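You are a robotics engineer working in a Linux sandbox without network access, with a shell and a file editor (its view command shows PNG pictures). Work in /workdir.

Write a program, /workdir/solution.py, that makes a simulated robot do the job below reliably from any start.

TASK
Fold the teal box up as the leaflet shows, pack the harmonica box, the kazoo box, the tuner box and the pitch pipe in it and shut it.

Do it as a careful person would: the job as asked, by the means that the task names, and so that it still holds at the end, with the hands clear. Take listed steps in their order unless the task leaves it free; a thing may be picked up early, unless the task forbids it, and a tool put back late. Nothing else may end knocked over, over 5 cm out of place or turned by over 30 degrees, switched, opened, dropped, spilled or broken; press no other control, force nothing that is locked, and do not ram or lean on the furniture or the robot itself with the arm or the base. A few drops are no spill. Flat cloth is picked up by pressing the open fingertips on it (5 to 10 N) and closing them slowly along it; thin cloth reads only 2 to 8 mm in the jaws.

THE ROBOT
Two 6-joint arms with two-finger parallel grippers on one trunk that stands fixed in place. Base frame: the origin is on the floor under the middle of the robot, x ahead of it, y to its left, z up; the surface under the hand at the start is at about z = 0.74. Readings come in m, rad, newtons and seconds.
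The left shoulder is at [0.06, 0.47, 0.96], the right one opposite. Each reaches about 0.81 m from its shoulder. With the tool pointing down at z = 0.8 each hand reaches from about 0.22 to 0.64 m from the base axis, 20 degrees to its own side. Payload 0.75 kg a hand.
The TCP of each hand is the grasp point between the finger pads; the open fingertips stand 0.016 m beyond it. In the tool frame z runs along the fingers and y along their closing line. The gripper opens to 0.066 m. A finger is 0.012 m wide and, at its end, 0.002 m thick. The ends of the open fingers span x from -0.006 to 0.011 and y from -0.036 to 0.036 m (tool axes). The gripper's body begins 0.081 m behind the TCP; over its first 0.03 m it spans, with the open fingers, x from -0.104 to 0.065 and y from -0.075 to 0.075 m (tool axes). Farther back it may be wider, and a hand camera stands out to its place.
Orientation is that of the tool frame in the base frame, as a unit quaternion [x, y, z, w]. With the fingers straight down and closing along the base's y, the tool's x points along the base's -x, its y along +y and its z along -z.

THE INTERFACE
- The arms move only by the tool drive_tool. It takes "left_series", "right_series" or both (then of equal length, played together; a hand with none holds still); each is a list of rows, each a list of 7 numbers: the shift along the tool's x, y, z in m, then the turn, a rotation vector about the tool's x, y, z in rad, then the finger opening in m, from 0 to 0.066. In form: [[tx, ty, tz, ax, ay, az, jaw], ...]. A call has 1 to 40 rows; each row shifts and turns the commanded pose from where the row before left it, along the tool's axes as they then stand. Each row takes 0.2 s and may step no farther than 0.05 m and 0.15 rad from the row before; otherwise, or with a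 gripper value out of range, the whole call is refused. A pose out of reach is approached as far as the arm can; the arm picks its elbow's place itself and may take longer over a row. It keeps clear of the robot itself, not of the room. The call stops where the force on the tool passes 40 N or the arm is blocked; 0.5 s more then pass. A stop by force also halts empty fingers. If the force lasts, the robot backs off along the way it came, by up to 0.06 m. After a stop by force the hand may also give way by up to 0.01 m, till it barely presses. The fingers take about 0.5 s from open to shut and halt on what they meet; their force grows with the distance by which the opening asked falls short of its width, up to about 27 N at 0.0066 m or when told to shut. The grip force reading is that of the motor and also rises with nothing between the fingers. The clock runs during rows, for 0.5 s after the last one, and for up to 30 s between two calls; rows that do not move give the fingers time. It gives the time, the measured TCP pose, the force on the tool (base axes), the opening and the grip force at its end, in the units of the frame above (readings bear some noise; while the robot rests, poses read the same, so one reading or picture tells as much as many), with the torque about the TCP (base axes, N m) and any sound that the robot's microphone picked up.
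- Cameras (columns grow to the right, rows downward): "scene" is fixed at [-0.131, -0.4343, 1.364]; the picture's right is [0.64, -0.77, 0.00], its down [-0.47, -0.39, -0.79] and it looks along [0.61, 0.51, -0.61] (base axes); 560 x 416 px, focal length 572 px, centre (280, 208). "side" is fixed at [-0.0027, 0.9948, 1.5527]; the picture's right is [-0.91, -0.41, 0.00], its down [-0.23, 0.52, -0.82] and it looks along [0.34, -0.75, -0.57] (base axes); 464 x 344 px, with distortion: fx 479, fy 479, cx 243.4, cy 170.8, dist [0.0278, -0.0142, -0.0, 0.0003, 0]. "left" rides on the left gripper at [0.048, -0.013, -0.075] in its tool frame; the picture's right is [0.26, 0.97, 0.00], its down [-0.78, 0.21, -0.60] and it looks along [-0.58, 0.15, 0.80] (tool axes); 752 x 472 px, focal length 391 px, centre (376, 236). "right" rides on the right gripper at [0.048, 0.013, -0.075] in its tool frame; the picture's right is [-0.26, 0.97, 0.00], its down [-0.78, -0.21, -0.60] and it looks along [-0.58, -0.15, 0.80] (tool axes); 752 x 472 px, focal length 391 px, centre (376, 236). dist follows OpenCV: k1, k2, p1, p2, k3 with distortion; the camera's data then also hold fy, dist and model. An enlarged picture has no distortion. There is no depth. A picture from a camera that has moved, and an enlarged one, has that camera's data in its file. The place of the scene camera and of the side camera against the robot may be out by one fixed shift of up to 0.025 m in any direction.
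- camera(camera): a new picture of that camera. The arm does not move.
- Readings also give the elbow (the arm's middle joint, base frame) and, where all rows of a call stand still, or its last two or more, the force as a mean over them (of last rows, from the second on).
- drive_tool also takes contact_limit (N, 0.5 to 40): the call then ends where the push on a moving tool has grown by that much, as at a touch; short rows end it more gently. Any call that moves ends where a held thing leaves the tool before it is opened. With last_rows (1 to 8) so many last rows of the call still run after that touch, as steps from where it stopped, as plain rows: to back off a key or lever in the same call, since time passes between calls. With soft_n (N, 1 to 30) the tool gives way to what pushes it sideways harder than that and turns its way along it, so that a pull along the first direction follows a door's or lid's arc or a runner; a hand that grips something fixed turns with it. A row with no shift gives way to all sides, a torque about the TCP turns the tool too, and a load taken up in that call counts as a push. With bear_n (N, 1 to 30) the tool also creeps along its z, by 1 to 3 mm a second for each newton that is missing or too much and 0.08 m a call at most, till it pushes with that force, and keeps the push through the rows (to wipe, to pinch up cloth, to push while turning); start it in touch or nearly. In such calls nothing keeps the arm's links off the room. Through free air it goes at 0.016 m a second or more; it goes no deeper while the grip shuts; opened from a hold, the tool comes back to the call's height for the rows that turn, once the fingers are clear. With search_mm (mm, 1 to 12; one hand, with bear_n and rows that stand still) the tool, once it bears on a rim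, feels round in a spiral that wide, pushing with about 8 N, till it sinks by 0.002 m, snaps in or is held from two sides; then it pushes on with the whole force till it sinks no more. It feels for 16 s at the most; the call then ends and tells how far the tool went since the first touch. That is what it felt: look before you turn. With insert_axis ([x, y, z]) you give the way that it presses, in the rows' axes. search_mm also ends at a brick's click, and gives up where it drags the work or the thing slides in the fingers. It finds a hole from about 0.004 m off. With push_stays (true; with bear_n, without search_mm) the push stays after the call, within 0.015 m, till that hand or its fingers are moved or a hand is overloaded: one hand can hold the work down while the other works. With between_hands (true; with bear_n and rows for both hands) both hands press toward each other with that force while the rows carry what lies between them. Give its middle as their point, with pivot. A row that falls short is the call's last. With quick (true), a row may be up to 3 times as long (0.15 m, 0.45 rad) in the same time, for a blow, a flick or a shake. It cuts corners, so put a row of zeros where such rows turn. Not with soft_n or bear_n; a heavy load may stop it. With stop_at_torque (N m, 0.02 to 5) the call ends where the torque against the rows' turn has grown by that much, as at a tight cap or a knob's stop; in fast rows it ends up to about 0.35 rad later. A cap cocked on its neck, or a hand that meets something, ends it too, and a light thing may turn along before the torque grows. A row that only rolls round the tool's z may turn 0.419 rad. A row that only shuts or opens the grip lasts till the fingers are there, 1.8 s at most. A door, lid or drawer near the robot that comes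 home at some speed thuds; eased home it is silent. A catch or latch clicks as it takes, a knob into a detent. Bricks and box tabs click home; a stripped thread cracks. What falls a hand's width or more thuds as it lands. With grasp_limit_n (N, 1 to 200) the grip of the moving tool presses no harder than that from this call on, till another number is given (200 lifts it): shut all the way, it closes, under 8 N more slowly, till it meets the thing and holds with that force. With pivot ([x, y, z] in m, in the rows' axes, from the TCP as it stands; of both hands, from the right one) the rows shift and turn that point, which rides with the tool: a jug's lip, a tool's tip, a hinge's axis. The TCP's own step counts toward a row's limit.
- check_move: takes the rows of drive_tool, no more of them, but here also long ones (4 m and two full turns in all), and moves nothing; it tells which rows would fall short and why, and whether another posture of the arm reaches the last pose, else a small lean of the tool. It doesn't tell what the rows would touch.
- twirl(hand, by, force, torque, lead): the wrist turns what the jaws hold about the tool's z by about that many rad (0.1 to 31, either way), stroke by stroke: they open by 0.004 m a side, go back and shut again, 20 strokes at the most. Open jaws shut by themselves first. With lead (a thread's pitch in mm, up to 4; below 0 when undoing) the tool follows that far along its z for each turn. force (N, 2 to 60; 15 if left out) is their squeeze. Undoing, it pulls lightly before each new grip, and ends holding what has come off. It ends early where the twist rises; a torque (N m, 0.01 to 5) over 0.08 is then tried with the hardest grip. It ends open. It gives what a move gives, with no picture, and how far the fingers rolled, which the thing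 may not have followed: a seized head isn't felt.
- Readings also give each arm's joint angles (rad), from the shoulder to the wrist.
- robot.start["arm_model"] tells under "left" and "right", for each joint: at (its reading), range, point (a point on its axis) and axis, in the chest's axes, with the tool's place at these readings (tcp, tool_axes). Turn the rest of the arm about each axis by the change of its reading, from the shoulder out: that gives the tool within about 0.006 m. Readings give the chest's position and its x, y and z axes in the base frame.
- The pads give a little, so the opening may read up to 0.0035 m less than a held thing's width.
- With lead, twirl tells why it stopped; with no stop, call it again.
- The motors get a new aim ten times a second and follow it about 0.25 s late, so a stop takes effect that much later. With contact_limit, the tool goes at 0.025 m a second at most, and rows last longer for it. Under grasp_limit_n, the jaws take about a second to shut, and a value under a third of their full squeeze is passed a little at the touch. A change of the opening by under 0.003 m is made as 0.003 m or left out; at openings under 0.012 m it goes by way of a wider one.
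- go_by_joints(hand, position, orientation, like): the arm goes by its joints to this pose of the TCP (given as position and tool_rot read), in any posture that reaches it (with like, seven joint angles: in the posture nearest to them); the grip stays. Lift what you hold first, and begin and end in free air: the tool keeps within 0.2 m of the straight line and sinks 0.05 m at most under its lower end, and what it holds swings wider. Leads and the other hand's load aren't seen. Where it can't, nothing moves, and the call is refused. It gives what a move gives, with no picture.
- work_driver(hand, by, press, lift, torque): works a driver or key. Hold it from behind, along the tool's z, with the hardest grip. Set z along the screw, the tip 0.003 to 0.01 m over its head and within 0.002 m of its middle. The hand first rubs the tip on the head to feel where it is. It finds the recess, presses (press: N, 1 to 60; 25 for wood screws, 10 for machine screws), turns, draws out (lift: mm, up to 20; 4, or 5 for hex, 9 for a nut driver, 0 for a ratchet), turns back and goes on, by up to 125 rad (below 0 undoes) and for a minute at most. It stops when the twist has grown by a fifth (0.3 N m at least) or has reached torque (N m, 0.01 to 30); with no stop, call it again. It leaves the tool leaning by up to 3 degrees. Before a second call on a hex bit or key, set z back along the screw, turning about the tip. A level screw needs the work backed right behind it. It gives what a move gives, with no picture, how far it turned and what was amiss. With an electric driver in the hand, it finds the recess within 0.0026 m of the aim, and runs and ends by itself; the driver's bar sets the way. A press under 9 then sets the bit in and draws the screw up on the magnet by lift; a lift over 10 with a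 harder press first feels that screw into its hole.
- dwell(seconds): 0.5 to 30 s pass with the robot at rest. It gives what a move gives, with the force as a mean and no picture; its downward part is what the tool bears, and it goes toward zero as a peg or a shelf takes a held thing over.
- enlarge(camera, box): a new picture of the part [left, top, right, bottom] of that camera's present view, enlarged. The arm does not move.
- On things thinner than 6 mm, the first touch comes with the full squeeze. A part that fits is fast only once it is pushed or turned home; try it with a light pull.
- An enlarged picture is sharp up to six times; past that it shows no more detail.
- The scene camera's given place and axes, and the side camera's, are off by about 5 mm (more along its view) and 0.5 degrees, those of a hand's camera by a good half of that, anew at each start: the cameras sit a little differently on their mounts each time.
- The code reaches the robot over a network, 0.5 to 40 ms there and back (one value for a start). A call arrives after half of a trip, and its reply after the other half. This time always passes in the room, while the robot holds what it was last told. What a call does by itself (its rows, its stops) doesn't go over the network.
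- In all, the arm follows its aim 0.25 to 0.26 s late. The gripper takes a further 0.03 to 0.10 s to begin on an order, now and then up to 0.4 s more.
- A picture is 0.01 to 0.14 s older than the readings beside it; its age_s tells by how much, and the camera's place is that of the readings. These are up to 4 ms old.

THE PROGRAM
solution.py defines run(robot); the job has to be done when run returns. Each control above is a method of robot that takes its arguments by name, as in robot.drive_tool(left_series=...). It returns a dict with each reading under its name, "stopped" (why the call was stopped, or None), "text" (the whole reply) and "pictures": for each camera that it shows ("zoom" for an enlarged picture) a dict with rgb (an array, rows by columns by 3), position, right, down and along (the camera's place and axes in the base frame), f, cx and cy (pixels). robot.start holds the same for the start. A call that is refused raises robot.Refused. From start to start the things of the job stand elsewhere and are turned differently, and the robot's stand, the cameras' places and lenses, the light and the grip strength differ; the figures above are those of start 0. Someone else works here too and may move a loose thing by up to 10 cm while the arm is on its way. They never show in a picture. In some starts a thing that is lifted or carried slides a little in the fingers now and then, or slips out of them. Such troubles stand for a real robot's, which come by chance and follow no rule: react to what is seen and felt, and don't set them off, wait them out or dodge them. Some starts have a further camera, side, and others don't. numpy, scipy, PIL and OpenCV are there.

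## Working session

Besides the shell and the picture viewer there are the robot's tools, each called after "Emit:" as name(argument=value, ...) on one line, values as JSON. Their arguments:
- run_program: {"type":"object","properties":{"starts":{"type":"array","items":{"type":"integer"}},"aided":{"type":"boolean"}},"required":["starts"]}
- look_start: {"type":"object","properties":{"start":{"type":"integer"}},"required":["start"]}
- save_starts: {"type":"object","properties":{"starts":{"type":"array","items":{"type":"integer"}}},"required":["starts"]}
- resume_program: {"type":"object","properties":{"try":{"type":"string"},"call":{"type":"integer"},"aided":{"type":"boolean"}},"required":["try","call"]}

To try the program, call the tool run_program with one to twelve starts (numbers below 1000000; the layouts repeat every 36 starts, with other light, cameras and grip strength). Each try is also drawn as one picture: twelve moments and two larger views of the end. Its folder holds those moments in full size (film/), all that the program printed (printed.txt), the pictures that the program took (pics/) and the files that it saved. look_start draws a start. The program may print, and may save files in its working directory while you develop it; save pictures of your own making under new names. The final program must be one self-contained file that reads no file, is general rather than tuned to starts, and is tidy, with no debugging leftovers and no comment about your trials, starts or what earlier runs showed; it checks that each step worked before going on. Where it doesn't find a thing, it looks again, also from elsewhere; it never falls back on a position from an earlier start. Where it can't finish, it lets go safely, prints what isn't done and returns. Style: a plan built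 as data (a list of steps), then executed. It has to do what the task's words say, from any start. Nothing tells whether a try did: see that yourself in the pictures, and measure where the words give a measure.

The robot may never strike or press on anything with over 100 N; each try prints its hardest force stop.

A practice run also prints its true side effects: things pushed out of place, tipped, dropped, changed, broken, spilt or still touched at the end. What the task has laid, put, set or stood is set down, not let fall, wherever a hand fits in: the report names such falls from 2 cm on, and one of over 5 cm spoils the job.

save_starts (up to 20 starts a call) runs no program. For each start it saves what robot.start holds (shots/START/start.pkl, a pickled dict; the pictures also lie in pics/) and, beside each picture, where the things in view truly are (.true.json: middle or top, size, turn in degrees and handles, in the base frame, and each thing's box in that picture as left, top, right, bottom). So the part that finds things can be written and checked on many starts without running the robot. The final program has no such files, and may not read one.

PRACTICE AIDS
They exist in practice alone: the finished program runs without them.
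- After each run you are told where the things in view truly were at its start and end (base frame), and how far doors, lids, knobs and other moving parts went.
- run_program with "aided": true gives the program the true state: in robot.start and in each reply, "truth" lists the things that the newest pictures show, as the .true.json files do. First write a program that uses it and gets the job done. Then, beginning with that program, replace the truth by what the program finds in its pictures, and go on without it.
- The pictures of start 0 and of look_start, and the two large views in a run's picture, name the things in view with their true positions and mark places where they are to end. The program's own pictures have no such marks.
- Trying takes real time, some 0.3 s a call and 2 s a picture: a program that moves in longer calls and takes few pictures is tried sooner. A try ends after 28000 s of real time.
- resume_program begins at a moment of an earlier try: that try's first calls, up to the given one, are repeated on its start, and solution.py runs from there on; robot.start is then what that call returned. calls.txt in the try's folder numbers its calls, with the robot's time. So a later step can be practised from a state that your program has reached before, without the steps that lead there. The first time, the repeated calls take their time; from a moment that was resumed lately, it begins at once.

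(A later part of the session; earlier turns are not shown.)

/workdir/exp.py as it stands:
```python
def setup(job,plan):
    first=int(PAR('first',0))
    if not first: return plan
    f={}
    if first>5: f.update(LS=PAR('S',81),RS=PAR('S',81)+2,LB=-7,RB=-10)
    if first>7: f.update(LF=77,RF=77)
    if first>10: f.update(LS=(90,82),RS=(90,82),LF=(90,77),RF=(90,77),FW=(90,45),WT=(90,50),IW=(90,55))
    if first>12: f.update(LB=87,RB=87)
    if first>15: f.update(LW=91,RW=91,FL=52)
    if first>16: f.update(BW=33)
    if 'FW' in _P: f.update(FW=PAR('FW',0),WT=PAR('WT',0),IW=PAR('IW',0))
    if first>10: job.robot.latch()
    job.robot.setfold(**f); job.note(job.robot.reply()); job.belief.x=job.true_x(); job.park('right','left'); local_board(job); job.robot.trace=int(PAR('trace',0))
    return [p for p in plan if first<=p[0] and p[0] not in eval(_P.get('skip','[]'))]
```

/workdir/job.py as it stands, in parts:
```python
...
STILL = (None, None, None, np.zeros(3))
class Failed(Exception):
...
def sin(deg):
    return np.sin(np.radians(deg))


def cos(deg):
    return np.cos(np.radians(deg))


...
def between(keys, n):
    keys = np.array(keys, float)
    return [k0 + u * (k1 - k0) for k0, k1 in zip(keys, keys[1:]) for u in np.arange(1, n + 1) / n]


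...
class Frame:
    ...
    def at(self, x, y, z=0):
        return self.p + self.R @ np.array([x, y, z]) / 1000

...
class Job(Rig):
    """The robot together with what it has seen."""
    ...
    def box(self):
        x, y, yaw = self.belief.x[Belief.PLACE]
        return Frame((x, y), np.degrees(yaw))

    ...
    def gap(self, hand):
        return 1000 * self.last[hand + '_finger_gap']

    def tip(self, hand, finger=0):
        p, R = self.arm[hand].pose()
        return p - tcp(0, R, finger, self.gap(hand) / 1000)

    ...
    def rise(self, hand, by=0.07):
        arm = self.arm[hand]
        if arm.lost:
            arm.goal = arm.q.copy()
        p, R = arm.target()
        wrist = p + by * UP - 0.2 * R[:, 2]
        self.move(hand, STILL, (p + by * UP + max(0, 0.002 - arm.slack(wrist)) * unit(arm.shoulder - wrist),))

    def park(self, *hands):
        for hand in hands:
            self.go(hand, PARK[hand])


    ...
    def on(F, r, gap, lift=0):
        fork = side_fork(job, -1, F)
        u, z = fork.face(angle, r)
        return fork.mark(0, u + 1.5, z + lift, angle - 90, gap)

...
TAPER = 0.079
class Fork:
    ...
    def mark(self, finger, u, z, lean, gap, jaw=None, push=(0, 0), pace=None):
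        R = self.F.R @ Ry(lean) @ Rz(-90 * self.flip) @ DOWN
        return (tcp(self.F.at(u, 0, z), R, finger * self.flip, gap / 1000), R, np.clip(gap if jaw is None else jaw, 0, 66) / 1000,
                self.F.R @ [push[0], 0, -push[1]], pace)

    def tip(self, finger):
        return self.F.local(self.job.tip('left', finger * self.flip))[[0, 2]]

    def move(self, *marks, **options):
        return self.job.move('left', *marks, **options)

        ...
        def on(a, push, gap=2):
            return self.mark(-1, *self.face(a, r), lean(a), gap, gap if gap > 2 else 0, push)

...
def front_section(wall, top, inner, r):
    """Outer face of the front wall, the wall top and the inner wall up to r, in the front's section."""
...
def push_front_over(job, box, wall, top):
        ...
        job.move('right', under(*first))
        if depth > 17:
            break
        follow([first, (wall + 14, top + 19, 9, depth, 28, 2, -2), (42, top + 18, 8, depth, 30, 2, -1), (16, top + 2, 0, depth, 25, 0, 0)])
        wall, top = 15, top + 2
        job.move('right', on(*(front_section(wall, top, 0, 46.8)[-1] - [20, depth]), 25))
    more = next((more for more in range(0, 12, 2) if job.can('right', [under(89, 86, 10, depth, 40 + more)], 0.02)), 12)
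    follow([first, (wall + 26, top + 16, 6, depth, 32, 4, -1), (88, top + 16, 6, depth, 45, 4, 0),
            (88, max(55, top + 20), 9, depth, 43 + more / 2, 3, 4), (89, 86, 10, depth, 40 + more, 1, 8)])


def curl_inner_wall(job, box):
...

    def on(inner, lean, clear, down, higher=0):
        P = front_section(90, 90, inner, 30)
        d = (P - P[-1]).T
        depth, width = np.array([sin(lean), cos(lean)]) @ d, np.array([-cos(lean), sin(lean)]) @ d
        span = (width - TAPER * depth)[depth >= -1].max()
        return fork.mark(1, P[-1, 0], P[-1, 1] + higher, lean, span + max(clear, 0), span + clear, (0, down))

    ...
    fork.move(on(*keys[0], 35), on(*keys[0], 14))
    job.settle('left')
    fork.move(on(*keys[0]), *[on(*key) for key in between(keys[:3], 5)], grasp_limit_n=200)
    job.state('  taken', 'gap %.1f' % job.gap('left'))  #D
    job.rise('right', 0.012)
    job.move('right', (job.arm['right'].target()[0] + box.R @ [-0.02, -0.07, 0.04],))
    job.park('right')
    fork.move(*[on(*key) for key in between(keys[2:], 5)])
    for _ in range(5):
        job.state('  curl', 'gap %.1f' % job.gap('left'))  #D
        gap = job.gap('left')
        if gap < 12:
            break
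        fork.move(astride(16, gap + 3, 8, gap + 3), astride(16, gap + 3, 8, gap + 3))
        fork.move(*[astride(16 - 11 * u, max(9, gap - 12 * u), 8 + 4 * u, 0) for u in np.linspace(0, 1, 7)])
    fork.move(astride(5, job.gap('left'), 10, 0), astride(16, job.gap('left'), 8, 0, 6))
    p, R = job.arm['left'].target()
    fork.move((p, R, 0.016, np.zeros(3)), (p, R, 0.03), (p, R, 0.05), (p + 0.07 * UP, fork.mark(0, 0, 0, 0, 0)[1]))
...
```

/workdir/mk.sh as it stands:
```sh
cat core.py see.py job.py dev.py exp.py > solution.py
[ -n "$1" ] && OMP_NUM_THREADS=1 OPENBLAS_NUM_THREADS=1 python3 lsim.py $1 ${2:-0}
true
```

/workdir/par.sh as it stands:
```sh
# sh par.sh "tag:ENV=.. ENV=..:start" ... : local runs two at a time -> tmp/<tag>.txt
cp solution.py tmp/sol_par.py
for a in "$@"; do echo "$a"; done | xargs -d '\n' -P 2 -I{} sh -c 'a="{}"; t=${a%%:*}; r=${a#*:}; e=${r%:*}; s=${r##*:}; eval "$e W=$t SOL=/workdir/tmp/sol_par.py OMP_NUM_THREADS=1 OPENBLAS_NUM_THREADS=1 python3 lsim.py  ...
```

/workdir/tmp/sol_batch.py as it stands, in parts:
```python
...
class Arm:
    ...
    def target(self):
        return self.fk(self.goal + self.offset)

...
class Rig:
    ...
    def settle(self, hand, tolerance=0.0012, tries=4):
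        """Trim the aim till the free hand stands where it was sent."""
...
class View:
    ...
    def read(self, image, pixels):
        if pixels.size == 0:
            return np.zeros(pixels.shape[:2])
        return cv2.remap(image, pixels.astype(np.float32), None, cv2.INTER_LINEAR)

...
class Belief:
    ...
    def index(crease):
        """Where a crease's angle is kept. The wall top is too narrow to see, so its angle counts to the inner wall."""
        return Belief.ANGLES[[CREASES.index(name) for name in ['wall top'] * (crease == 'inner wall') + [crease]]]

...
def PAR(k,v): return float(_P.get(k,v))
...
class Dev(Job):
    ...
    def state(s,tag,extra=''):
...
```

```bash
cd /workdir && for s in 0 14; do awk '/== 9 /,/TROUBLE/' tmp/L$s.txt | grep -v "touch z\|look" | cut -c1-170; done
```

```text
447 == 9 raise the front wall and roll the inner wall over box 378,205,-1 LS=77 RS=77 LF=78 RF=78 WT=15 
    place [0.375 0.195] 0 cost 0 slack [59, 59]
474   bears left z 5.4 push 23 F [ 1. -1. 38.]
482   up 13,34 FW=13 WT=38 IW=10 
484   up 42,33 FW=41 
486   up 16,17 FW=16 WT=19 IW=1 
489   up 41,33 FW=42 WT=33 IW=7 
491   up 88,33 FW=91 LF=97 RF=97 WT=28 
493   up 88,55 LF=103 RF=103 WT=39 
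495   up 89,86 LF=111 RF=111 WT=57 IW=11 
506   taken LS=91 RS=91 FW=89 WT=86 IW=15 gap 35.1
514   curl IW=19 gap 29.9
   STOP force 41 row 2/3 IW/leftf1=58.8,16.0 [0.64 0.66 1.47 0.23 0.89 0.53]
   STOP force 40 row 2/8 IW/leftf1=22.2,7.2 IW/leftf-1=17.0,5.3 [0.63 0.66 1.5  0.3  0.82 0.45]
515   curl box 383,184,0 FW=78 LF=89 RF=89 IW=28 gap -0.0
   STOP force 43 row 2/4 IW/leftf1=12.2,4.1 IW/leftf-1=24.6,5.4 [0.67 0.7  1.39 0.13 0.94 0.61]
    tell [np.int64(106), np.int64(151), np.int64(139), np.int64(188)]
525 TROUBLE close_front:1296 Failed('the inner wall is not in its slots')
436 == 9 raise the front wall and roll the inner wall over box 374,207,0 LS=77 RS=77 LF=78 RF=78 WT=16 
    place [0.375 0.195] 0 cost 0 slack [60, 58]
464   bears left z 5.4 push 23 F [ 2. -1. 37.]
474   up 13,34 FW=12 WT=39 IW=9 
475   up 42,33 FW=41 
477   up 16,17 FW=17 WT=21 IW=2 
482   up 41,33 FW=43 WT=33 IW=6 
483   up 88,33 FW=92 LF=98 RF=98 WT=29 
485   up 88,55 LF=104 RF=104 WT=40 
487   up 89,86 LF=111 RF=111 WT=58 IW=11 
498   taken LS=91 RS=91 FW=89 WT=85 IW=15 gap 35.5
506   curl WT=81 IW=24 gap 31.2
   STOP force 41 row 2/3 IW/leftf1=60.0,17.5 [0.64 0.66 1.46 0.26 0.88 0.51]
   STOP force 41 row 2/8 IW/leftf1=19.9,5.6 IW/leftf-1=17.3,4.4 [0.63 0.66 1.49 0.3  0.82 0.45]
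507   curl box 382,180,0 FW=78 LF=89 RF=89 IW=34 gap -0.0
   STOP force 41 row 3/5 IW/leftf1=13.3,4.1 IW/leftf-1=19.6,4.9 [0.68 0.71 1.38 0.15 0.93 0.61]
    tell [np.int64(104), np.int64(147), np.int64(135), np.int64(184)]
517 TROUBLE close_front:1296 Failed('the inner wall is not in its slots')
```

```bash
cd /workdir && python3 - <<'E'
s=open('job.py').read()
s=s.replace('''            (88, max(55, top + 20), 9, depth, 43 + more / 2, 3, 4), (89, 86, 10, depth, 40 + more, 1, 8)])''','''            (87, max(55, top + 20), 9, depth, 43 + more / 2, 3, 4), (PAR('fw',84), 84, 10, depth, 40 + more, PAR('in',-1), 8)])''')
old=s[s.index("    def on(inner, lean, clear, down, higher=0):"):s.index("    for _ in range(5):\n        job.state('  curl'")]
new='''    def on(wall, top, inner, lean, clear, down, higher=0):
        P = front_section(wall, top, inner, 30)
        d = (P - P[-1]).T
        depth, width = np.array([sin(lean), cos(lean)]) @ d, np.array([-cos(lean), sin(lean)]) @ d
        span = (width - TAPER * depth)[depth >= -1].max()
        return fork.mark(1, P[-1, 0], P[-1, 1] + higher, lean, span + max(clear, 0), span + clear, (0, down))

    def astride(lean, gap, z, jaw, down=0):
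        depth = (51 - z) / cos(lean) - gap * sin(lean)
        return fork.mark(1, -1.5 + (gap + TAPER * depth) * cos(lean) - depth * sin(lean), z, lean, gap, jaw, (0, down))

    keys = [(89, 78, 8, -16, 8, 0), (88, 82, 10, -16, 1, 5), (85, 84, 10, -16, 0, 6), (87, 90, 20, -5, 0, 8), (88, 90, 34, 0, -2, 9),
            (90, 90, 52, 9, -4, 7)]
    fork.move(STILL, (box.at(-30, 45, 85),), (box.at(66, 45, 90),), (box.at(66, 20, 100), fork.mark(0, 0, 0, 5, 0)[1], 0.04))
    fork.move(on(*keys[0], 35), on(*keys[0], 14))
    job.settle('left')
    fork.move(on(*keys[0]), *[on(*key) for key in between(keys[:2], 4)], grasp_limit_n=200)
    job.state('  taken', 'gap %.1f' % job.gap('left'))  #D
    job.rise('right', 0.018)
    job.move('right', (job.arm['right'].target()[0] + box.R @ [-0.02, -0.07, 0.04],))
    job.park('right')
    for attempt in range(3):
        fork.move(*[on(*key) for key in between([keys[1], (85 - 3 * attempt, *keys[2][1:])], 3)])
        job.state('  eased', 'gap %.1f' % job.gap('left'))  #D
        fork.move(*[on(*key) for key in between(keys[2:], 5)])
        job.state('  down', 'z %.1f' % fork.tip(1)[1])  #D
        if fork.tip(1)[1] < 36:
            break
        fork.move(*[on(*key) for key in between(keys[:0:-1], 2)])
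    else:
        raise Failed('the inner wall catches on the ears')
'''
s=s.replace(old,new)
open('job.py','w').write(s)
E
sh mk.sh; export BOX="(0.375,0.195,0)"
sh par.sh "a1:PAR='first=8 last=10 S=76' CFG='IW=1.1 var=0':0" "a2:PAR='first=8 last=10 S=76' CFG='IW=1.3 var=0':14" "a3:PAR='first=8 last=10 S=76' CFG='IW=0.95 var=0':1" "a4:PAR='first=8 last=10 S=85' CFG='IW=0.9 var=0':4"; for t in a1 a2 a3 a4; do echo $t; awk '/up 88,3/,/== 10|TROUBLE/' tmp/$t.txt | grep -v "look\|tell" | cut -c1-130 | head -16; done
```

```text
a1
97   up 88,33 FW=90 LF=96 RF=95 WT=30 
99   up 87,55 FW=93 LF=102 RF=102 WT=38 
101   up 84,84 LS=82 RS=82 FW=86 WT=70 
110   taken LS=90 RS=90 FW=81 LF=99 RF=98 WT=93 gap 42.6
118   eased gap 40.6
122   down box 374,197,0 FW=89 LF=90 RF=90 IW=59 z 16.3
122   curl gap 29.4
125   curl WT=68 IW=113 gap 8.5
134 == 10 press the tabs home box 376,192,0 LS=89 RS=89 FW=89 LF=90 RF=90 LB=-7 RB=-10 WT=83 IW=96 
a2
98   up 88,34 FW=90 LF=97 RF=96 WT=32 
100   up 87,55 FW=93 LF=102 RF=102 WT=39 
102   up 84,84 LS=82 RS=82 FW=86 WT=71 
112   taken LS=90 RS=90 FW=81 LF=100 RF=98 WT=94 gap 42.5
119   eased gap 40.7
123   down FW=89 LF=90 RF=90 IW=56 z 19.5
123   curl gap 29.3
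126   curl WT=88 IW=71 gap 23.1
129   curl box 376,189,0 gap 21.2
133   curl IW=76 gap 20.3
136   curl WT=84 gap 20.0
149 TROUBLE close_front:1306 Failed('the inner wall is not in its slots')
a3
97   up 88,34 FW=91 LF=94 RF=93 WT=13 IW=25 
98   up 87,55 LF=101 RF=103 WT=19 IW=32 
100   up 84,84 WT=32 IW=39 
110   taken LS=86 RS=86 FW=84 LF=98 RF=95 WT=66 gap 42.4
118   eased LF=91 RF=90 IW=35 gap 40.5
121   down box 374,178,0 LS=90 RS=90 FW=90 WT=95 IW=62 z 11.6
121   curl gap 29.3
125   curl box 375,180,0 WT=66 IW=115 gap 8.5
134 == 10 press the tabs home box 378,173,0 LS=89 RS=89 FW=89 LF=90 RF=90 LB=-7 RB=-10 WT=81 IW=99 
a4
99   up 88,36 LS=82 FW=90 LF=91 RF=91 WT=8 IW=35 
101   up 87,55 WT=14 IW=45 
102   up 84,84 FW=85 IW=100 
112   taken WT=10 IW=107 gap 42.6
120   eased box 374,198,0 FW=81 LF=88 gap 40.0
123   down box 372,200,0 LS=88 RS=89 FW=90 IW=138 z 7.4
123   curl gap 29.8
127   curl box 377,191,0 WT=7 gap 28.6
130   curl box 378,187,0 tilt1 gap 28.7
133   curl tilt1 gap 28.5
137   curl tilt1 IW=141 gap 28.2
149 TROUBLE close_front:1306 Failed('the inner wall is not in its slots')
```

```bash
cd /workdir && unset BOX; sed -i "s/PAR('fw',84)/84/; s/PAR('in',-1)/-1/" job.py && cp exp.py exp_local.py && sh mk.sh && cp job.py job_048.py
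```

```text
(no output)
```

Emit:
run_program(starts=[1,3,4,5,6,7,8,9,12,13,16,17], aided=true)

```text
start 1: the program ran to its end; ended at 1552 s after 1739 calls; force stops 3, the hardest at 40 N; side effects: none; picture: runs/048_start1/film.png
truly, at the start (base frame, m): teal box middle [0.447, 0.097, 0.741], turned 31.0 degrees; harmonica box middle [0.436, -0.191, 0.759], turned -112.0 degrees; teal box inside top [0.446, 0.098, 0.743], turned 31.0 degrees; kazoo box middle [0.504, -0.216, 0.759], turned -109.0 degrees; tuner box middle [0.365, -0.165, 0.759], turned -115.0 degrees; pitch pipe middle [0.577, -0.243, 0.757], turned -110.0 degrees; teal box left side middle [0.343, 0.035, 0.741], turned to 0.0 degrees (shut 90.0, open 0.0); teal box left back ear middle [0.293, 0.122, 0.741], turned to 0.0 degrees (shut 90.0, open 0.0); goods board middle [0.473, -0.205, 0.744], turned -110.0 degrees; teal box left front ear middle [0.395, -0.053, 0.741], turned to -0.0 degrees (shut 90.0, open 0.0); teal box left lid wing middle [0.251, 0.212, 0.741], turned to 0.0 degrees (shut 90.0, open 0.0); teal box back wall middle [0.396, 0.184, 0.741], turned to -0.0 degrees (shut 90.0, open 0.0); teal box front wall middle [0.498, 0.01, 0.741], turned to -0.0 degrees (shut 90.0, open 0.0); teal box lid middle [0.348, 0.266, 0.741], turned to -0.0 degrees (shut 90.0, open 0.0); teal box wall top middle [0.512, -0.014, 0.741], turned to -0.0 degrees (shut 90.0, open 0.0); teal box inner wall middle [0.526, -0.037, 0.741], turned to -0.0 degrees (shut 90.0, open 0.0)
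truly, at the end (base frame, m): teal box middle [0.339, 0.038, 0.741], turned -21.0 degrees; harmonica box middle [0.385, 0.007, 0.754], turned -114.0 degrees; teal box inside top [0.34, 0.04, 0.743], turned -21.0 degrees; kazoo box middle [0.345, 0.038, 0.754], turned -110.0 degrees; tuner box middle [0.296, 0.067, 0.754], turned -106.0 degrees; pitch pipe middle [0.282, 0.014, 0.752], turned -66.0 degrees; goods board middle [0.473, -0.205, 0.744], turned -110.0 degrees; teal box lid flap middle [0.389, 0.167, 0.913], turned to 52.8 degrees (shut 90.0, open 0.0); teal box left lid wing middle [0.297, 0.182, 0.835], turned to 91.8 degrees (shut 90.0, open 0.0); teal box wall top middle [0.312, -0.03, 0.789], turned to 92.0 degrees (shut 90.0, open 0.0); recorder foot joint middle [0.38, 0.58, 0.762], turned -90.0 degrees; teal box front wall middle [0.311, -0.033, 0.766], turned to 89.4 degrees (shut 90.0, open 0.0); teal box inner wall middle [0.314, -0.027, 0.766], turned to 87.2 degrees (shut 90.0, open 0.0); teal box lid middle [0.389, 0.165, 0.829], turned to 57.5 degrees (shut 90.0, open 0.0); recorder middle joint middle [0.317, 0.655, 0.76], turned -90.0 degrees; recorder rest middle [0.35, 0.655, 0.746], turned -90.0 degrees
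truly, parts that move: teal box left side turns from 90 (shut) to 0 (open) degrees: 0 at the start, 0 to 147.6 on the way, 89.6 at the end; teal box left back ear turns from 90 (shut) to 0 (open) degrees: 0 at the start, -24.6 to 160 on the way, 82.1 at the end; teal box left front ear turns from 90 (shut) to 0 (open) degrees: -0 at the start, -24.4 to 147.8 on the way, 89.6 at the end; teal box left lid wing turns from 90 (shut) to 0 (open) degrees: 0 at the start, 0 to 167.9 on the way, 91.8 at the end; teal box back wall turns from 90 (shut) to 0 (open) degrees: -0 at the start, -1.2 to 26.6 on the way, 20.6 at the end; teal box front wall turns from 90 (shut) to 0 (open) degrees: -0 at the start, -3.3 to 92 on the way, 89.4 at the end; teal box lid turns from 90 (shut) to 0 (open) degrees: -0 at the start, -0.3 to 101.9 on the way, 57.5 at the end; teal box wall top turns from 90 (shut) to 0 (open) degrees: -0 at the start, -0.2 to 97.6 on the way, 92 at the end

start 3: the program ran to its end; ended at 1706 s after 1914 calls; force stops 3, the hardest at 40 N; side effects: none; picture: runs/048_start3/film.png
truly, at the start (base frame, m): teal box middle [0.475, 0.16, 0.741], turned -37.0 degrees; harmonica box middle [0.507, -0.142, 0.759], turned -87.0 degrees; teal box inside top [0.476, 0.161, 0.743], turned -37.0 degrees; kazoo box middle [0.58, -0.136, 0.759], turned -84.0 degrees; tuner box middle [0.432, -0.149, 0.759], turned -90.0 degrees; pitch pipe middle [0.656, -0.129, 0.757], turned -85.0 degrees; teal box left front ear middle [0.317, 0.152, 0.741], turned to -0.0 degrees (shut 90.0, open 0.0); teal box wall top middle [0.397, 0.058, 0.741], turned to -0.0 degrees (shut 90.0, open 0.0); teal box front wall middle [0.413, 0.08, 0.741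], turned to -0.0 degrees (shut 90.0, open 0.0); teal box inner wall middle [0.38, 0.037, 0.741], turned to -0.0 degrees (shut 90.0, open 0.0); teal box left side middle [0.379, 0.233, 0.741], turned to 0.0 degrees (shut 90.0, open 0.0); teal box left back ear middle [0.44, 0.312, 0.741], turned to 0.0 degrees (shut 90.0, open 0.0); teal box right front ear middle [0.508, 0.005, 0.741], turned to -0.0 degrees (shut 90.0, open 0.0); teal box back wall middle [0.536, 0.239, 0.741], turned to -0.0 degrees (shut 90.0, open 0.0); goods board middle [0.547, -0.139, 0.744], turned -85.0 degrees; teal box right side middle [0.57, 0.086, 0.741], turned to 0.0 degrees (shut 90.0, open 0.0)
truly, at the end (base frame, m): teal box middle [0.298, 0.018, 0.741], turned -30.0 degrees; harmonica box middle [0.348, -0.009, 0.754], turned -121.0 degrees; teal box inside top [0.299, 0.019, 0.743], turned -30.0 degrees; kazoo box middle [0.302, 0.01, 0.754], turned -119.0 degrees; tuner box middle [0.273, 0.066, 0.754], turned -123.0 degrees; pitch pipe middle [0.242, 0.014, 0.752], turned 22.0 degrees; teal box lid flap middle [0.4, 0.191, 0.883], turned to 55.5 degrees (shut 90.0, open 0.0); teal box left lid wing middle [0.296, 0.196, 0.82], turned to 88.8 degrees (shut 90.0, open 0.0); teal box wall top middle [0.261, -0.046, 0.789], turned to 91.6 degrees (shut 90.0, open 0.0); teal box front wall middle [0.259, -0.049, 0.766], turned to 89.4 degrees (shut 90.0, open 0.0); teal box inner wall middle [0.263, -0.043, 0.766], turned to 87.5 degrees (shut 90.0, open 0.0); recorder foot joint middle [0.429, 0.58, 0.762], turned -90.0 degrees; teal box right side middle [0.382, -0.031, 0.766], turned to 89.5 degrees (shut 90.0, open 0.0); teal box lid middle [0.382, 0.161, 0.807], turned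 to 45.5 degrees (shut 90.0, open 0.0); recorder middle joint middle [0.367, 0.655, 0.76], turned -90.0 degrees; goods board middle [0.547, -0.139, 0.744], turned -85.0 degrees
truly, parts that move: teal box left front ear turns from 90 (shut) to 0 (open) degrees: -0 at the start, -11.2 to 147 on the way, 89.6 at the end; teal box wall top turns from 90 (shut) to 0 (open) degrees: -0 at the start, -0.1 to 97.4 on the way, 91.6 at the end; teal box front wall turns from 90 (shut) to 0 (open) degrees: -0 at the start, -2.3 to 92.2 on the way, 89.4 at the end; teal box inner wall turns from 90 (shut) to 0 (open) degrees: -0 at the start, -1.4 to 107.9 on the way, 87.5 at the end; teal box left side turns from 90 (shut) to 0 (open) degrees: 0 at the start, 0 to 140.9 on the way, 89.5 at the end; teal box left back ear turns from 90 (shut) to 0 (open) degrees: 0 at the start, -11.3 to 164.2 on the way, 84.2 at the end; teal box right front ear turns from 90 (shut) to 0 (open) degrees: -0 at the start, -27.7 to 145.7 on the way, 89.6 at the end; teal box back wall turns from 90 (shut) to 0 (open) degrees: -0 at the start, -1 to 24.3 on the way, 8.8 at the end

start 4: the program ran to its end; ended at 1336 s after 1527 calls; force stops 5, the hardest at 40 N; side effects: none; picture: runs/048_start4/film.png
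truly, at the start (base frame, m): teal box middle [0.423, 0.163, 0.741], turned 20.0 degrees; harmonica box middle [0.446, -0.137, 0.759], turned -105.0 degrees; teal box inside top [0.423, 0.164, 0.743], turned 20.0 degrees; kazoo box middle [0.517, -0.154, 0.759], turned -102.0 degrees; tuner box middle [0.373, -0.119, 0.759], turned -108.0 degrees; pitch pipe middle [0.592, -0.172, 0.757], turned -104.0 degrees; teal box left side middle [0.31, 0.122, 0.741], turned to 0.0 degrees (shut 90.0, open 0.0); teal box left front ear middle [0.345, 0.025, 0.741], turned to -0.0 degrees (shut 90.0, open 0.0); goods board middle [0.485, -0.146, 0.744], turned -104.0 degrees; teal box left back ear middle [0.276, 0.216, 0.741], turned to 0.0 degrees (shut 90.0, open 0.0); teal box front wall middle [0.458, 0.068, 0.741], turned to -0.0 degrees (shut 90.0, open 0.0); teal box wall top middle [0.467, 0.042, 0.741], turned to -0.0 degrees (shut 90.0, open 0.0); teal box inner wall middle [0.476, 0.017, 0.741], turned to 0.0 degrees (shut 90.0, open 0.0); teal box back wall middle [0.389, 0.257, 0.741], turned to -0.0 degrees (shut 90.0, open 0.0); teal box left lid wing middle [0.252, 0.313, 0.741], turned to 0.0 degrees (shut 90.0, open 0.0); teal box right side middle [0.537, 0.204, 0.741], turned to 0.0 degrees (shut 90.0, open 0.0)
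truly, at the end (base frame, m): teal box middle [0.355, 0.085, 0.741], turned -20.0 degrees; harmonica box middle [0.405, 0.067, 0.754], turned -109.0 degrees; teal box inside top [0.356, 0.087, 0.743], turned -20.0 degrees; kazoo box middle [0.361, 0.081, 0.754], turned -110.0 degrees; tuner box middle [0.323, 0.128, 0.754], turned -111.0 degrees; goods board middle [0.485, -0.146, 0.744], turned -104.0 degrees; recorder foot joint middle [0.38, 0.63, 0.762], turned -90.0 degrees; teal box wall top middle [0.33, 0.016, 0.789], turned to 94.0 degrees (shut 90.0, open 0.0); teal box right front ear middle [0.393, -0.007, 0.766], turned to 89.6 degrees (shut 90.0, open 0.0); teal box left back ear middle [0.315, 0.178, 0.766], turned to 89.4 degrees (shut 90.0, open 0.0); teal box front wall middle [0.329, 0.013, 0.766], turned to 89.4 degrees (shut 90.0, open 0.0); teal box inner wall middle [0.331, 0.02, 0.765], turned to 85.2 degrees (shut 90.0, open 0.0); teal box lid flap middle [0.333, 0.024, 0.766], turned to 85.7 degrees (shut 90.0, open 0.0); teal box back wall middle [0.382, 0.158, 0.766], turned to 87.4 degrees (shut 90.0, open 0.0); teal box left front ear middle [0.267, 0.039, 0.766], turned to 89.6 degrees (shut 90.0, open 0.0); recorder middle joint middle [0.317, 0.705, 0.76], turned -90.0 degrees
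truly, parts that move: teal box left side turns from 90 (shut) to 0 (open) degrees: 0 at the start, 0 to 142 on the way, 89.7 at the end; teal box left front ear turns from 90 (shut) to 0 (open) degrees: -0 at the start, -14.3 to 146.2 on the way, 89.6 at the end; teal box left back ear turns from 90 (shut) to 0 (open) degrees: 0 at the start, -14.7 to 165.5 on the way, 89.4 at the end; teal box front wall turns from 90 (shut) to 0 (open) degrees: -0 at the start, -3.6 to 92.5 on the way, 89.4 at the end; teal box wall top turns from 90 (shut) to 0 (open) degrees: -0 at the start, -0.1 to 97.4 on the way, 94 at the end; teal box inner wall turns from 90 (shut) to 0 (open) degrees: 0 at the start, -1.3 to 111 on the way, 85.2 at the end; teal box back wall turns from 90 (shut) to 0 (open) degrees: -0 at the start, -1.4 to 90.5 on the way, 87.4 at the end; teal box left lid wing turns from 90 (shut) to 0 (open) degrees: 0 at the start, 0 to 162.3 on the way, 89 at the end

start 5: the program ran to its end; ended at 1440 s after 1602 calls; force stops 4, the hardest at 40 N; side effects: none; picture: runs/048_start5/film.png
truly, at the start (base frame, m): teal box middle [0.521, 0.236, 0.741], turned 5.0 degrees; harmonica box middle [0.402, -0.122, 0.759], turned -77.0 degrees; teal box inside top [0.521, 0.238, 0.743], turned 5.0 degrees; kazoo box middle [0.473, -0.104, 0.759], turned -74.0 degrees; tuner box middle [0.33, -0.14, 0.759], turned -80.0 degrees; pitch pipe middle [0.548, -0.084, 0.757], turned -76.0 degrees; teal box left front ear middle [0.41, 0.124, 0.741], turned to -0.0 degrees (shut 90.0, open 0.0); teal box left side middle [0.401, 0.226, 0.741], turned to 0.0 degrees (shut 90.0, open 0.0); goods board middle [0.441, -0.112, 0.744], turned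 -76.0 degrees; teal box front wall middle [0.53, 0.136, 0.741], turned to -0.0 degrees (shut 90.0, open 0.0); teal box wall top middle [0.533, 0.109, 0.741], turned to -0.0 degrees (shut 90.0, open 0.0); teal box left back ear middle [0.393, 0.326, 0.741], turned to 0.0 degrees (shut 90.0, open 0.0); teal box inner wall middle [0.535, 0.082, 0.741], turned to 0.0 degrees (shut 90.0, open 0.0); teal box back wall middle [0.513, 0.337, 0.741], turned to -0.0 degrees (shut 90.0, open 0.0); teal box left lid wing middle [0.394, 0.425, 0.741], turned to 0.0 degrees (shut 90.0, open 0.0); teal box right front ear middle [0.65, 0.145, 0.741], turned to -0.0 degrees (shut 90.0, open 0.0)
truly, at the end (base frame, m): teal box middle [0.358, 0.085, 0.741], turned -20.0 degrees; harmonica box middle [0.41, 0.071, 0.754], turned -110.0 degrees; teal box inside top [0.359, 0.087, 0.743], turned -20.0 degrees; kazoo box middle [0.369, 0.082, 0.754], turned -105.0 degrees; tuner box middle [0.327, 0.13, 0.754], turned -109.0 degrees; pitch pipe middle [0.307, 0.071, 0.752], turned -43.0 degrees; goods board middle [0.442, -0.113, 0.744], turned -76.0 degrees; teal box wall top middle [0.334, 0.016, 0.789], turned to 90.6 degrees (shut 90.0, open 0.0); teal box left back ear middle [0.318, 0.178, 0.766], turned to 89.6 degrees (shut 90.0, open 0.0); teal box right front ear middle [0.397, -0.007, 0.766], turned to 89.6 degrees (shut 90.0, open 0.0); teal box front wall middle [0.333, 0.013, 0.766], turned to 89.4 degrees (shut 90.0, open 0.0); teal box inner wall middle [0.335, 0.019, 0.766], turned to 88.5 degrees (shut 90.0, open 0.0); teal box lid flap middle [0.336, 0.023, 0.763], turned to 87.4 degrees (shut 90.0, open 0.0); recorder foot joint middle [0.38, 0.68, 0.762], turned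 -90.0 degrees; teal box back wall middle [0.384, 0.157, 0.766], turned to 89.9 degrees (shut 90.0, open 0.0); teal box left lid wing middle [0.273, 0.119, 0.768], turned to 89.5 degrees (shut 90.0, open 0.0)
truly, parts that move: teal box left front ear turns from 90 (shut) to 0 (open) degrees: -0 at the start, -12 to 147.2 on the way, 89.6 at the end; teal box left side turns from 90 (shut) to 0 (open) degrees: 0 at the start, 0 to 140.2 on the way, 89.5 at the end; teal box front wall turns from 90 (shut) to 0 (open) degrees: -0 at the start, -4.1 to 92.4 on the way, 89.4 at the end; teal box wall top turns from 90 (shut) to 0 (open) degrees: -0 at the start, -0 to 96.9 on the way, 90.6 at the end; teal box left back ear turns from 90 (shut) to 0 (open) degrees: 0 at the start, -12.3 to 158.4 on the way, 89.6 at the end; teal box inner wall turns from 90 (shut) to 0 (open) degrees: 0 at the start, -0.5 to 111.4 on the way, 88.5 at the end; teal box back wall turns from 90 (shut) to 0 (open) degrees: -0 at the start, -1.5 to 90.5 on the way, 89.9 at the end; teal box left lid wing turns from 90 (shut) to 0 (open) degrees: 0 at the start, 0 to 166.9 on the way, 89.5 at the end

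start 6: the program ran to its end; ended at 1337 s after 1431 calls; force stops 4, the hardest at 42 N; side effects: none; picture: runs/048_start6/film.png
truly, at the start (base frame, m): teal box middle [0.417, 0.189, 0.741], turned 9.0 degrees; harmonica box middle [0.383, -0.091, 0.759], turned -92.0 degrees; teal box inside top [0.417, 0.191, 0.743], turned 9.0 degrees; kazoo box middle [0.456, -0.091, 0.759], turned -89.0 degrees; tuner box middle [0.308, -0.091, 0.759], turned -95.0 degrees; pitch pipe middle [0.533, -0.091, 0.757], turned -90.0 degrees; goods board middle [0.423, -0.091, 0.744], turned -90.0 degrees; teal box left side middle [0.298, 0.17, 0.741], turned to 0.0 degrees (shut 90.0, open 0.0); teal box left front ear middle [0.315, 0.068, 0.741], turned to -0.0 degrees (shut 90.0, open 0.0); teal box left back ear middle [0.282, 0.268, 0.741], turned to 0.0 degrees (shut 90.0, open 0.0); teal box front wall middle [0.434, 0.09, 0.741], turned to -0.0 degrees (shut 90.0, open 0.0); teal box wall top middle [0.438, 0.063, 0.741], turned to -0.0 degrees (shut 90.0, open 0.0); teal box back wall middle [0.401, 0.288, 0.741], turned to -0.0 degrees (shut 90.0, open 0.0); teal box inner wall middle [0.442, 0.036, 0.741], turned to -0.0 degrees (shut 90.0, open 0.0); teal box left lid wing middle [0.276, 0.368, 0.741], turned to 0.0 degrees (shut 90.0, open 0.0); teal box right side middle [0.536, 0.208, 0.741], turned to 0.0 degrees (shut 90.0, open 0.0)
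truly, at the end (base frame, m): teal box middle [0.358, 0.09, 0.741], turned -19.0 degrees; harmonica box middle [0.407, 0.074, 0.754], turned -108.0 degrees; kazoo box middle [0.361, 0.083, 0.754], turned -109.0 degrees; tuner box middle [0.321, 0.133, 0.754], turned -110.0 degrees; pitch pipe middle [0.303, 0.075, 0.752], turned -59.0 degrees; goods board middle [0.423, -0.091, 0.744], turned -90.0 degrees; teal box left back ear middle [0.317, 0.182, 0.766], turned to 89.5 degrees (shut 90.0, open 0.0); teal box wall top middle [0.334, 0.021, 0.789], turned to 92.9 degrees (shut 90.0, open 0.0); teal box front wall middle [0.333, 0.017, 0.766], turned to 89.4 degrees (shut 90.0, open 0.0); recorder foot joint middle [0.33, 0.68, 0.762], turned -90.0 degrees; teal box inner wall middle [0.335, 0.024, 0.766], turned to 86.3 degrees (shut 90.0, open 0.0); teal box back wall middle [0.384, 0.162, 0.766], turned to 89.1 degrees (shut 90.0, open 0.0); teal box lid flap middle [0.336, 0.028, 0.763], turned to 86.4 degrees (shut 90.0, open 0.0); teal box left lid wing middle [0.273, 0.124, 0.768], turned to 89.4 degrees (shut 90.0, open 0.0); teal box left side middle [0.267, 0.122, 0.766], turned to 89.5 degrees (shut 90.0, open 0.0); teal box lid middle [0.36, 0.095, 0.786], turned to 93.6 degrees (shut 90.0, open 0.0)
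truly, parts that move: teal box left side turns from 90 (shut) to 0 (open) degrees: 0 at the start, 0 to 147.1 on the way, 89.5 at the end; teal box left front ear turns from 90 (shut) to 0 (open) degrees: -0 at the start, -21.3 to 147.6 on the way, 89.6 at the end; teal box left back ear turns from 90 (shut) to 0 (open) degrees: 0 at the start, -21.4 to 164.4 on the way, 89.5 at the end; teal box front wall turns from 90 (shut) to 0 (open) degrees: -0 at the start, -4.7 to 92.5 on the way, 89.4 at the end; teal box wall top turns from 90 (shut) to 0 (open) degrees: -0 at the start, -0.1 to 97.4 on the way, 92.9 at the end; teal box back wall turns from 90 (shut) to 0 (open) degrees: -0 at the start, -1.4 to 90.5 on the way, 89.1 at the end; teal box inner wall turns from 90 (shut) to 0 (open) degrees: -0 at the start, -0 to 108.8 on the way, 86.3 at the end; teal box left lid wing turns from 90 (shut) to 0 (open) degrees: 0 at the start, 0 to 164.4 on the way, 89.4 at the end

start 7: the program ran to its end; ended at 1371 s after 1477 calls; force stops 4, the hardest at 42 N; side effects: none; picture: runs/048_start7/film.png
truly, at the start (base frame, m): teal box middle [0.395, 0.158, 0.741], turned -20.0 degrees; harmonica box middle [0.379, -0.142, 0.759], turned -110.0 degrees; teal box inside top [0.396, 0.159, 0.743], turned -20.0 degrees; kazoo box middle [0.448, -0.164, 0.759], turned -107.0 degrees; tuner box middle [0.308, -0.119, 0.759], turned -113.0 degrees; pitch pipe middle [0.522, -0.188, 0.757], turned -108.0 degrees; teal box front wall middle [0.36, 0.063, 0.741], turned to -0.0 degrees (shut 90.0, open 0.0); teal box left front ear middle [0.247, 0.104, 0.741], turned to -0.0 degrees (shut 90.0, open 0.0); teal box left side middle [0.282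, 0.2, 0.741], turned to 0.0 degrees (shut 90.0, open 0.0); teal box wall top middle [0.351, 0.037, 0.741], turned to -0.0 degrees (shut 90.0, open 0.0); teal box inner wall middle [0.341, 0.012, 0.741], turned to 0.0 degrees (shut 90.0, open 0.0); goods board middle [0.417, -0.154, 0.744], turned -108.0 degrees; teal box back wall middle [0.43, 0.252, 0.741], turned to -0.0 degrees (shut 90.0, open 0.0); teal box left back ear middle [0.317, 0.294, 0.741], turned to 0.0 degrees (shut 90.0, open 0.0); teal box right front ear middle [0.473, 0.02, 0.741], turned to -0.0 degrees (shut 90.0, open 0.0); teal box right side middle [0.508, 0.116, 0.741], turned to 0.0 degrees (shut 90.0, open 0.0)
truly, at the end (base frame, m): teal box middle [0.359, 0.089, 0.741], turned -18.0 degrees; harmonica box middle [0.411, 0.074, 0.754], turned -107.0 degrees; teal box inside top [0.359, 0.091, 0.743], turned -18.0 degrees; kazoo box middle [0.367, 0.086, 0.754], turned -107.0 degrees; tuner box middle [0.326, 0.131, 0.754], turned -107.0 degrees; pitch pipe middle [0.309, 0.071, 0.752], turned -68.0 degrees; goods board middle [0.417, -0.154, 0.744], turned -108.0 degrees; recorder foot joint middle [0.33, 0.63, 0.762], turned -90.0 degrees; teal box wall top middle [0.336, 0.019, 0.789], turned to 91.7 degrees (shut 90.0, open 0.0); teal box left back ear middle [0.315, 0.18, 0.765], turned to 89.5 degrees (shut 90.0, open 0.0); teal box right front ear middle [0.4, -0.002, 0.766], turned to 89.6 degrees (shut 90.0, open 0.0); teal box front wall middle [0.335, 0.016, 0.766], turned to 89.4 degrees (shut 90.0, open 0.0); teal box inner wall middle [0.337, 0.023, 0.766], turned to 87.5 degrees (shut 90.0, open 0.0); teal box lid flap middle [0.338, 0.026, 0.763], turned to 86.4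 degrees (shut 90.0, open 0.0); teal box back wall middle [0.382, 0.162, 0.766], turned to 89.1 degrees (shut 90.0, open 0.0); teal box left front ear middle [0.272, 0.04, 0.766], turned to 89.6 degrees (shut 90.0, open 0.0)
truly, parts that move: teal box front wall turns from 90 (shut) to 0 (open) degrees: -0 at the start, -3.4 to 93.1 on the way, 89.4 at the end; teal box left front ear turns from 90 (shut) to 0 (open) degrees: -0 at the start, -2.7 to 147.6 on the way, 89.6 at the end; teal box left side turns from 90 (shut) to 0 (open) degrees: 0 at the start, 0 to 138.1 on the way, 89.9 at the end; teal box wall top turns from 90 (shut) to 0 (open) degrees: -0 at the start, -0.1 to 93.5 on the way, 91.7 at the end; teal box inner wall turns from 90 (shut) to 0 (open) degrees: 0 at the start, 0 to 110.1 on the way, 87.5 at the end; teal box back wall turns from 90 (shut) to 0 (open) degrees: -0 at the start, -2.4 to 90.5 on the way, 89.1 at the end; teal box left back ear turns from 90 (shut) to 0 (open) degrees: 0 at the start, -2.9 to 164.8 on the way, 89.5 at the end; teal box right front ear turns from 90 (shut) to 0 (open) degrees: -0 at the start, -28.9 to 145.9 on the way, 89.6 at the end

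start 8: the program ran to its end; ended at 1372 s after 1482 calls; force stops 4, the hardest at 42 N; side effects: none; picture: runs/048_start8/film.png
truly, at the start (base frame, m): teal box middle [0.405, 0.213, 0.741], turned -18.0 degrees; harmonica box middle [0.407, -0.137, 0.759], turned 130.0 degrees; teal box inside top [0.405, 0.214, 0.743], turned -18.0 degrees; kazoo box middle [0.353, -0.185, 0.759], turned 133.0 degrees; tuner box middle [0.464, -0.087, 0.759], turned 127.0 degrees; pitch pipe middle [0.295, -0.236, 0.757], turned 132.0 degrees; teal box front wall middle [0.374, 0.117, 0.741], turned to -0.0 degrees (shut 90.0, open 0.0); teal box wall top middle [0.365, 0.091, 0.741], turned to -0.0 degrees (shut 90.0, open 0.0); teal box inner wall middle [0.357, 0.065, 0.741], turned to -0.0 degrees (shut 90.0, open 0.0); teal box right front ear middle [0.488, 0.078, 0.741], turned to -0.0 degrees (shut 90.0, open 0.0); teal box right side middle [0.52, 0.176, 0.741], turned to 0.0 degrees (shut 90.0, open 0.0); teal box left front ear middle [0.259, 0.152, 0.741], turned to -0.0 degrees (shut 90.0, open 0.0); goods board middle [0.377, -0.164, 0.744], turned 132.0 degrees; teal box left side middle [0.29, 0.25, 0.741], turned to 0.0 degrees (shut 90.0, open 0.0); teal box back wall middle [0.436, 0.309, 0.741], turned to -0.0 degrees (shut 90.0, open 0.0); teal box right back ear middle [0.55, 0.271, 0.741], turned to 0.0 degrees (shut 90.0, open 0.0)
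truly, at the end (base frame, m): teal box middle [0.352, 0.088, 0.741], turned -20.0 degrees; teal box inside top [0.353, 0.09, 0.743], turned -20.0 degrees; tuner box middle [0.318, 0.133, 0.754], turned 69.0 degrees; pitch pipe middle [0.294, 0.072, 0.752], turned 155.0 degrees; goods board middle [0.377, -0.164, 0.744], turned 132.0 degrees; recorder foot joint middle [0.28, 0.63, 0.762], turned -90.0 degrees; teal box left back ear middle [0.312, 0.181, 0.766], turned to 89.4 degrees (shut 90.0, open 0.0); teal box wall top middle [0.327, 0.019, 0.789], turned to 94.2 degrees (shut 90.0, open 0.0); teal box right front ear middle [0.39, -0.004, 0.766], turned to 89.6 degrees (shut 90.0, open 0.0); teal box front wall middle [0.326, 0.016, 0.766], turned to 89.4 degrees (shut 90.0, open 0.0); teal box inner wall middle [0.328, 0.023, 0.765], turned to 85.0 degrees (shut 90.0, open 0.0); teal box lid flap middle [0.33, 0.027, 0.765], turned to 85.3 degrees (shut 90.0, open 0.0); teal box back wall middle [0.379, 0.161, 0.766], turned to 87.5 degrees (shut 90.0, open 0.0); teal box left front ear middle [0.263, 0.043, 0.766], turned to 89.6 degrees (shut 90.0, open 0.0); recorder middle joint middle [0.217, 0.705, 0.76], turned -90.0 degrees; teal box left lid wing middle [0.268, 0.124, 0.769], turned to 90.9 degrees (shut 90.0, open 0.0)
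truly, parts that move: teal box front wall turns from 90 (shut) to 0 (open) degrees: -0 at the start, -5.1 to 91.9 on the way, 89.4 at the end; teal box wall top turns from 90 (shut) to 0 (open) degrees: -0 at the start, -0.1 to 97.4 on the way, 94.2 at the end; teal box inner wall turns from 90 (shut) to 0 (open) degrees: -0 at the start, -1.8 to 109.5 on the way, 85 at the end; teal box right front ear turns from 90 (shut) to 0 (open) degrees: -0 at the start, -26.7 to 146.9 on the way, 89.6 at the end; teal box right side turns from 90 (shut) to 0 (open) degrees: 0 at the start, 0 to 148.2 on the way, 89.7 at the end; teal box left front ear turns from 90 (shut) to 0 (open) degrees: -0 at the start, -25.3 to 147.8 on the way, 89.6 at the end; teal box left side turns from 90 (shut) to 0 (open) degrees: 0 at the start, 0 to 148.7 on the way, 89.7 at the end; teal box back wall turns from 90 (shut) to 0 (open) degrees: -0 at the start, -1.2 to 90.5 on the way, 87.5 at the end

start 9: the program ran to its end; ended at 1327 s after 1457 calls; force stops 4, the hardest at 40 N; side effects: none; picture: runs/048_start9/film.png
truly, at the start (base frame, m): teal box middle [0.377, 0.074, 0.741], turned -21.0 degrees; harmonica box middle [0.392, -0.194, 0.759], turned -82.0 degrees; teal box inside top [0.377, 0.075, 0.743], turned -21.0 degrees; kazoo box middle [0.464, -0.182, 0.759], turned -79.0 degrees; tuner box middle [0.318, -0.207, 0.759], turned -85.0 degrees; pitch pipe middle [0.54, -0.169, 0.757], turned -80.0 degrees; goods board middle [0.432, -0.188, 0.744], turned -80.0 degrees; teal box left side middle [0.264, 0.117, 0.741], turned to 0.0 degrees (shut 90.0, open 0.0); teal box front wall middle [0.341, -0.02, 0.741], turned to -0.0 degrees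 (shut 90.0, open 0.0); teal box back wall middle [0.413, 0.168, 0.741], turned to -0.0 degrees (shut 90.0, open 0.0); teal box left front ear middle [0.228, 0.021, 0.741], turned to -0.0 degrees (shut 90.0, open 0.0); teal box wall top middle [0.331, -0.046, 0.741], turned to -0.0 degrees (shut 90.0, open 0.0); teal box left back ear middle [0.3, 0.21, 0.741], turned to 0.0 degrees (shut 90.0, open 0.0); teal box inner wall middle [0.322, -0.071, 0.741], turned to 0.0 degrees (shut 90.0, open 0.0); teal box right side middle [0.49, 0.031, 0.741], turned to 0.0 degrees (shut 90.0, open 0.0); teal box right front ear middle [0.453, -0.065, 0.741], turned to -0.0 degrees (shut 90.0, open 0.0)
truly, at the end (base frame, m): teal box middle [0.356, 0.091, 0.741], turned -19.0 degrees; harmonica box middle [0.409, 0.078, 0.754], turned -108.0 degrees; kazoo box middle [0.367, 0.092, 0.754], turned -109.0 degrees; tuner box middle [0.324, 0.134, 0.754], turned -108.0 degrees; pitch pipe middle [0.305, 0.076, 0.752], turned -41.0 degrees; goods board middle [0.432, -0.188, 0.744], turned -80.0 degrees; recorder foot joint middle [0.33, 0.58, 0.762], turned -90.0 degrees; teal box wall top middle [0.332, 0.022, 0.789], turned to 93.0 degrees (shut 90.0, open 0.0); teal box left back ear middle [0.315, 0.183, 0.766], turned to 89.5 degrees (shut 90.0, open 0.0); teal box right front ear middle [0.396, 0.0, 0.766], turned to 89.6 degrees (shut 90.0, open 0.0); recorder rest middle [0.3, 0.655, 0.746], turned -90.0 degrees; teal box front wall middle [0.331, 0.019, 0.766], turned to 89.4 degrees (shut 90.0, open 0.0); teal box inner wall middle [0.333, 0.025, 0.766], turned to 86.1 degrees (shut 90.0, open 0.0); teal box lid flap middle [0.335, 0.029, 0.763], turned to 86.4 degrees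 (shut 90.0, open 0.0); teal box back wall middle [0.382, 0.164, 0.766], turned to 89.1 degrees (shut 90.0, open 0.0); teal box left lid wing middle [0.271, 0.125, 0.768], turned to 90.9 degrees (shut 90.0, open 0.0)
truly, parts that move: teal box left side turns from 90 (shut) to 0 (open) degrees: 0 at the start, 0 to 142.3 on the way, 89.6 at the end; teal box front wall turns from 90 (shut) to 0 (open) degrees: -0 at the start, -3.3 to 92.8 on the way, 89.4 at the end; teal box back wall turns from 90 (shut) to 0 (open) degrees: -0 at the start, -1.1 to 90.5 on the way, 89.1 at the end; teal box left front ear turns from 90 (shut) to 0 (open) degrees: -0 at the start, -15.5 to 146.3 on the way, 89.6 at the end; teal box wall top turns from 90 (shut) to 0 (open) degrees: -0 at the start, -0 to 97.5 on the way, 93 at the end; teal box left back ear turns from 90 (shut) to 0 (open) degrees: 0 at the start, -15.7 to 164.3 on the way, 89.5 at the end; teal box inner wall turns from 90 (shut) to 0 (open) degrees: 0 at the start, 0 to 109.2 on the way, 86.1 at the end; teal box right side turns from 90 (shut) to 0 (open) degrees: 0 at the start, 0 to 146.2 on the way, 89.6 at the end

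start 12: the program ran to its end; ended at 167 s after 180 calls; force stops 0; side effects: none; picture: runs/048_start12/film.png
truly, at the start (base frame, m): teal box middle [0.378, 0.239, 0.741], turned -8.0 degrees; harmonica box middle [0.461, -0.059, 0.759], turned -179.0 degrees; teal box inside top [0.378, 0.241, 0.743], turned -8.0 degrees; kazoo box middle [0.464, -0.132, 0.759], turned -176.0 degrees; tuner box middle [0.458, 0.016, 0.759], turned 178.0 degrees; pitch pipe middle [0.468, -0.209, 0.757], turned -177.0 degrees; teal box front wall middle [0.364, 0.139, 0.741], turned to -0.0 degrees (shut 90.0, open 0.0); teal box wall top middle [0.36, 0.112, 0.741], turned to -0.0 degrees (shut 90.0, open 0.0); teal box left front ear middle [0.245, 0.155, 0.741], turned to -0.0 degrees (shut 90.0, open 0.0); teal box inner wall middle [0.357, 0.086, 0.741], turned to -0.0 degrees (shut 90.0, open 0.0); teal box left side middle [0.259, 0.256, 0.741], turned to 0.0 degrees (shut 90.0, open 0.0); teal box right front ear middle [0.483, 0.121, 0.741], turned to -0.0 degrees (shut 90.0, open 0.0); goods board middle [0.463, -0.099, 0.744], turned -177.0 degrees; teal box right side middle [0.498, 0.222, 0.741], turned to 0.0 degrees (shut 90.0, open 0.0); teal box back wall middle [0.392, 0.339, 0.741], turned to -0.0 degrees (shut 90.0, open 0.0); teal box left back ear middle [0.273, 0.355, 0.741], turned to 0.0 degrees (shut 90.0, open 0.0)
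truly, at the end (base frame, m): teal box middle [0.378, 0.239, 0.741], turned -8.0 degrees; harmonica box middle [0.461, -0.059, 0.759], turned -179.0 degrees; teal box inside top [0.378, 0.241, 0.743], turned -8.0 degrees; kazoo box middle [0.464, -0.132, 0.759], turned -176.0 degrees; tuner box middle [0.458, 0.016, 0.759], turned 178.0 degrees; pitch pipe middle [0.468, -0.209, 0.757], turned -177.0 degrees; teal box left lid wing middle [0.297, 0.452, 0.741], turned to 0.0 degrees (shut 90.0, open 0.0); teal box left back ear middle [0.273, 0.355, 0.741], turned to 0.0 degrees (shut 90.0, open 0.0); teal box lid middle [0.406, 0.433, 0.741], turned to 0.0 degrees (shut 90.0, open 0.0); teal box back wall middle [0.392, 0.339, 0.741], turned to -0.0 degrees (shut 90.0, open 0.0); teal box lid flap middle [0.418, 0.524, 0.741], turned to 0.0 degrees (shut 90.0, open 0.0); teal box left side middle [0.259, 0.256, 0.741], turned to 0.0 degrees (shut 90.0, open 0.0); goods board middle [0.463, -0.099, 0.744], turned -177.0 degrees; teal box right lid wing middle [0.515, 0.421, 0.741], turned to 0.0 degrees (shut 90.0, open 0.0); teal box right back ear middle [0.512, 0.321, 0.741], turned to 0.0 degrees (shut 90.0, open 0.0); recorder foot joint middle [0.28, 0.68, 0.762], turned -90.0 degrees
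truly, parts that move: teal box front wall turns from 90 (shut) to 0 (open) degrees: -0 at the start, -0 to -0 on the way, -0 at the end; teal box wall top turns from 90 (shut) to 0 (open) degrees: -0 at the start, -0 to -0 on the way, -0 at the end; teal box left front ear turns from 90 (shut) to 0 (open) degrees: -0 at the start, -0 to -0 on the way, -0 at the end; teal box inner wall turns from 90 (shut) to 0 (open) degrees: -0 at the start, -0 to -0 on the way, -0 at the end; teal box left side turns from 90 (shut) to 0 (open) degrees: 0 at the start, 0 to 0 on the way, 0 at the end; teal box right front ear turns from 90 (shut) to 0 (open) degrees: -0 at the start, -0 to -0 on the way, -0 at the end; teal box right side turns from 90 (shut) to 0 (open) degrees: 0 at the start, 0 to 0 on the way, 0 at the end; teal box back wall turns from 90 (shut) to 0 (open) degrees: -0 at the start, -0 to -0 on the way, -0 at the end

start 13: the program ran to its end; ended at 1025 s after 1086 calls; force stops 2, the hardest at 40 N; side effects: none; picture: runs/048_start13/film.png
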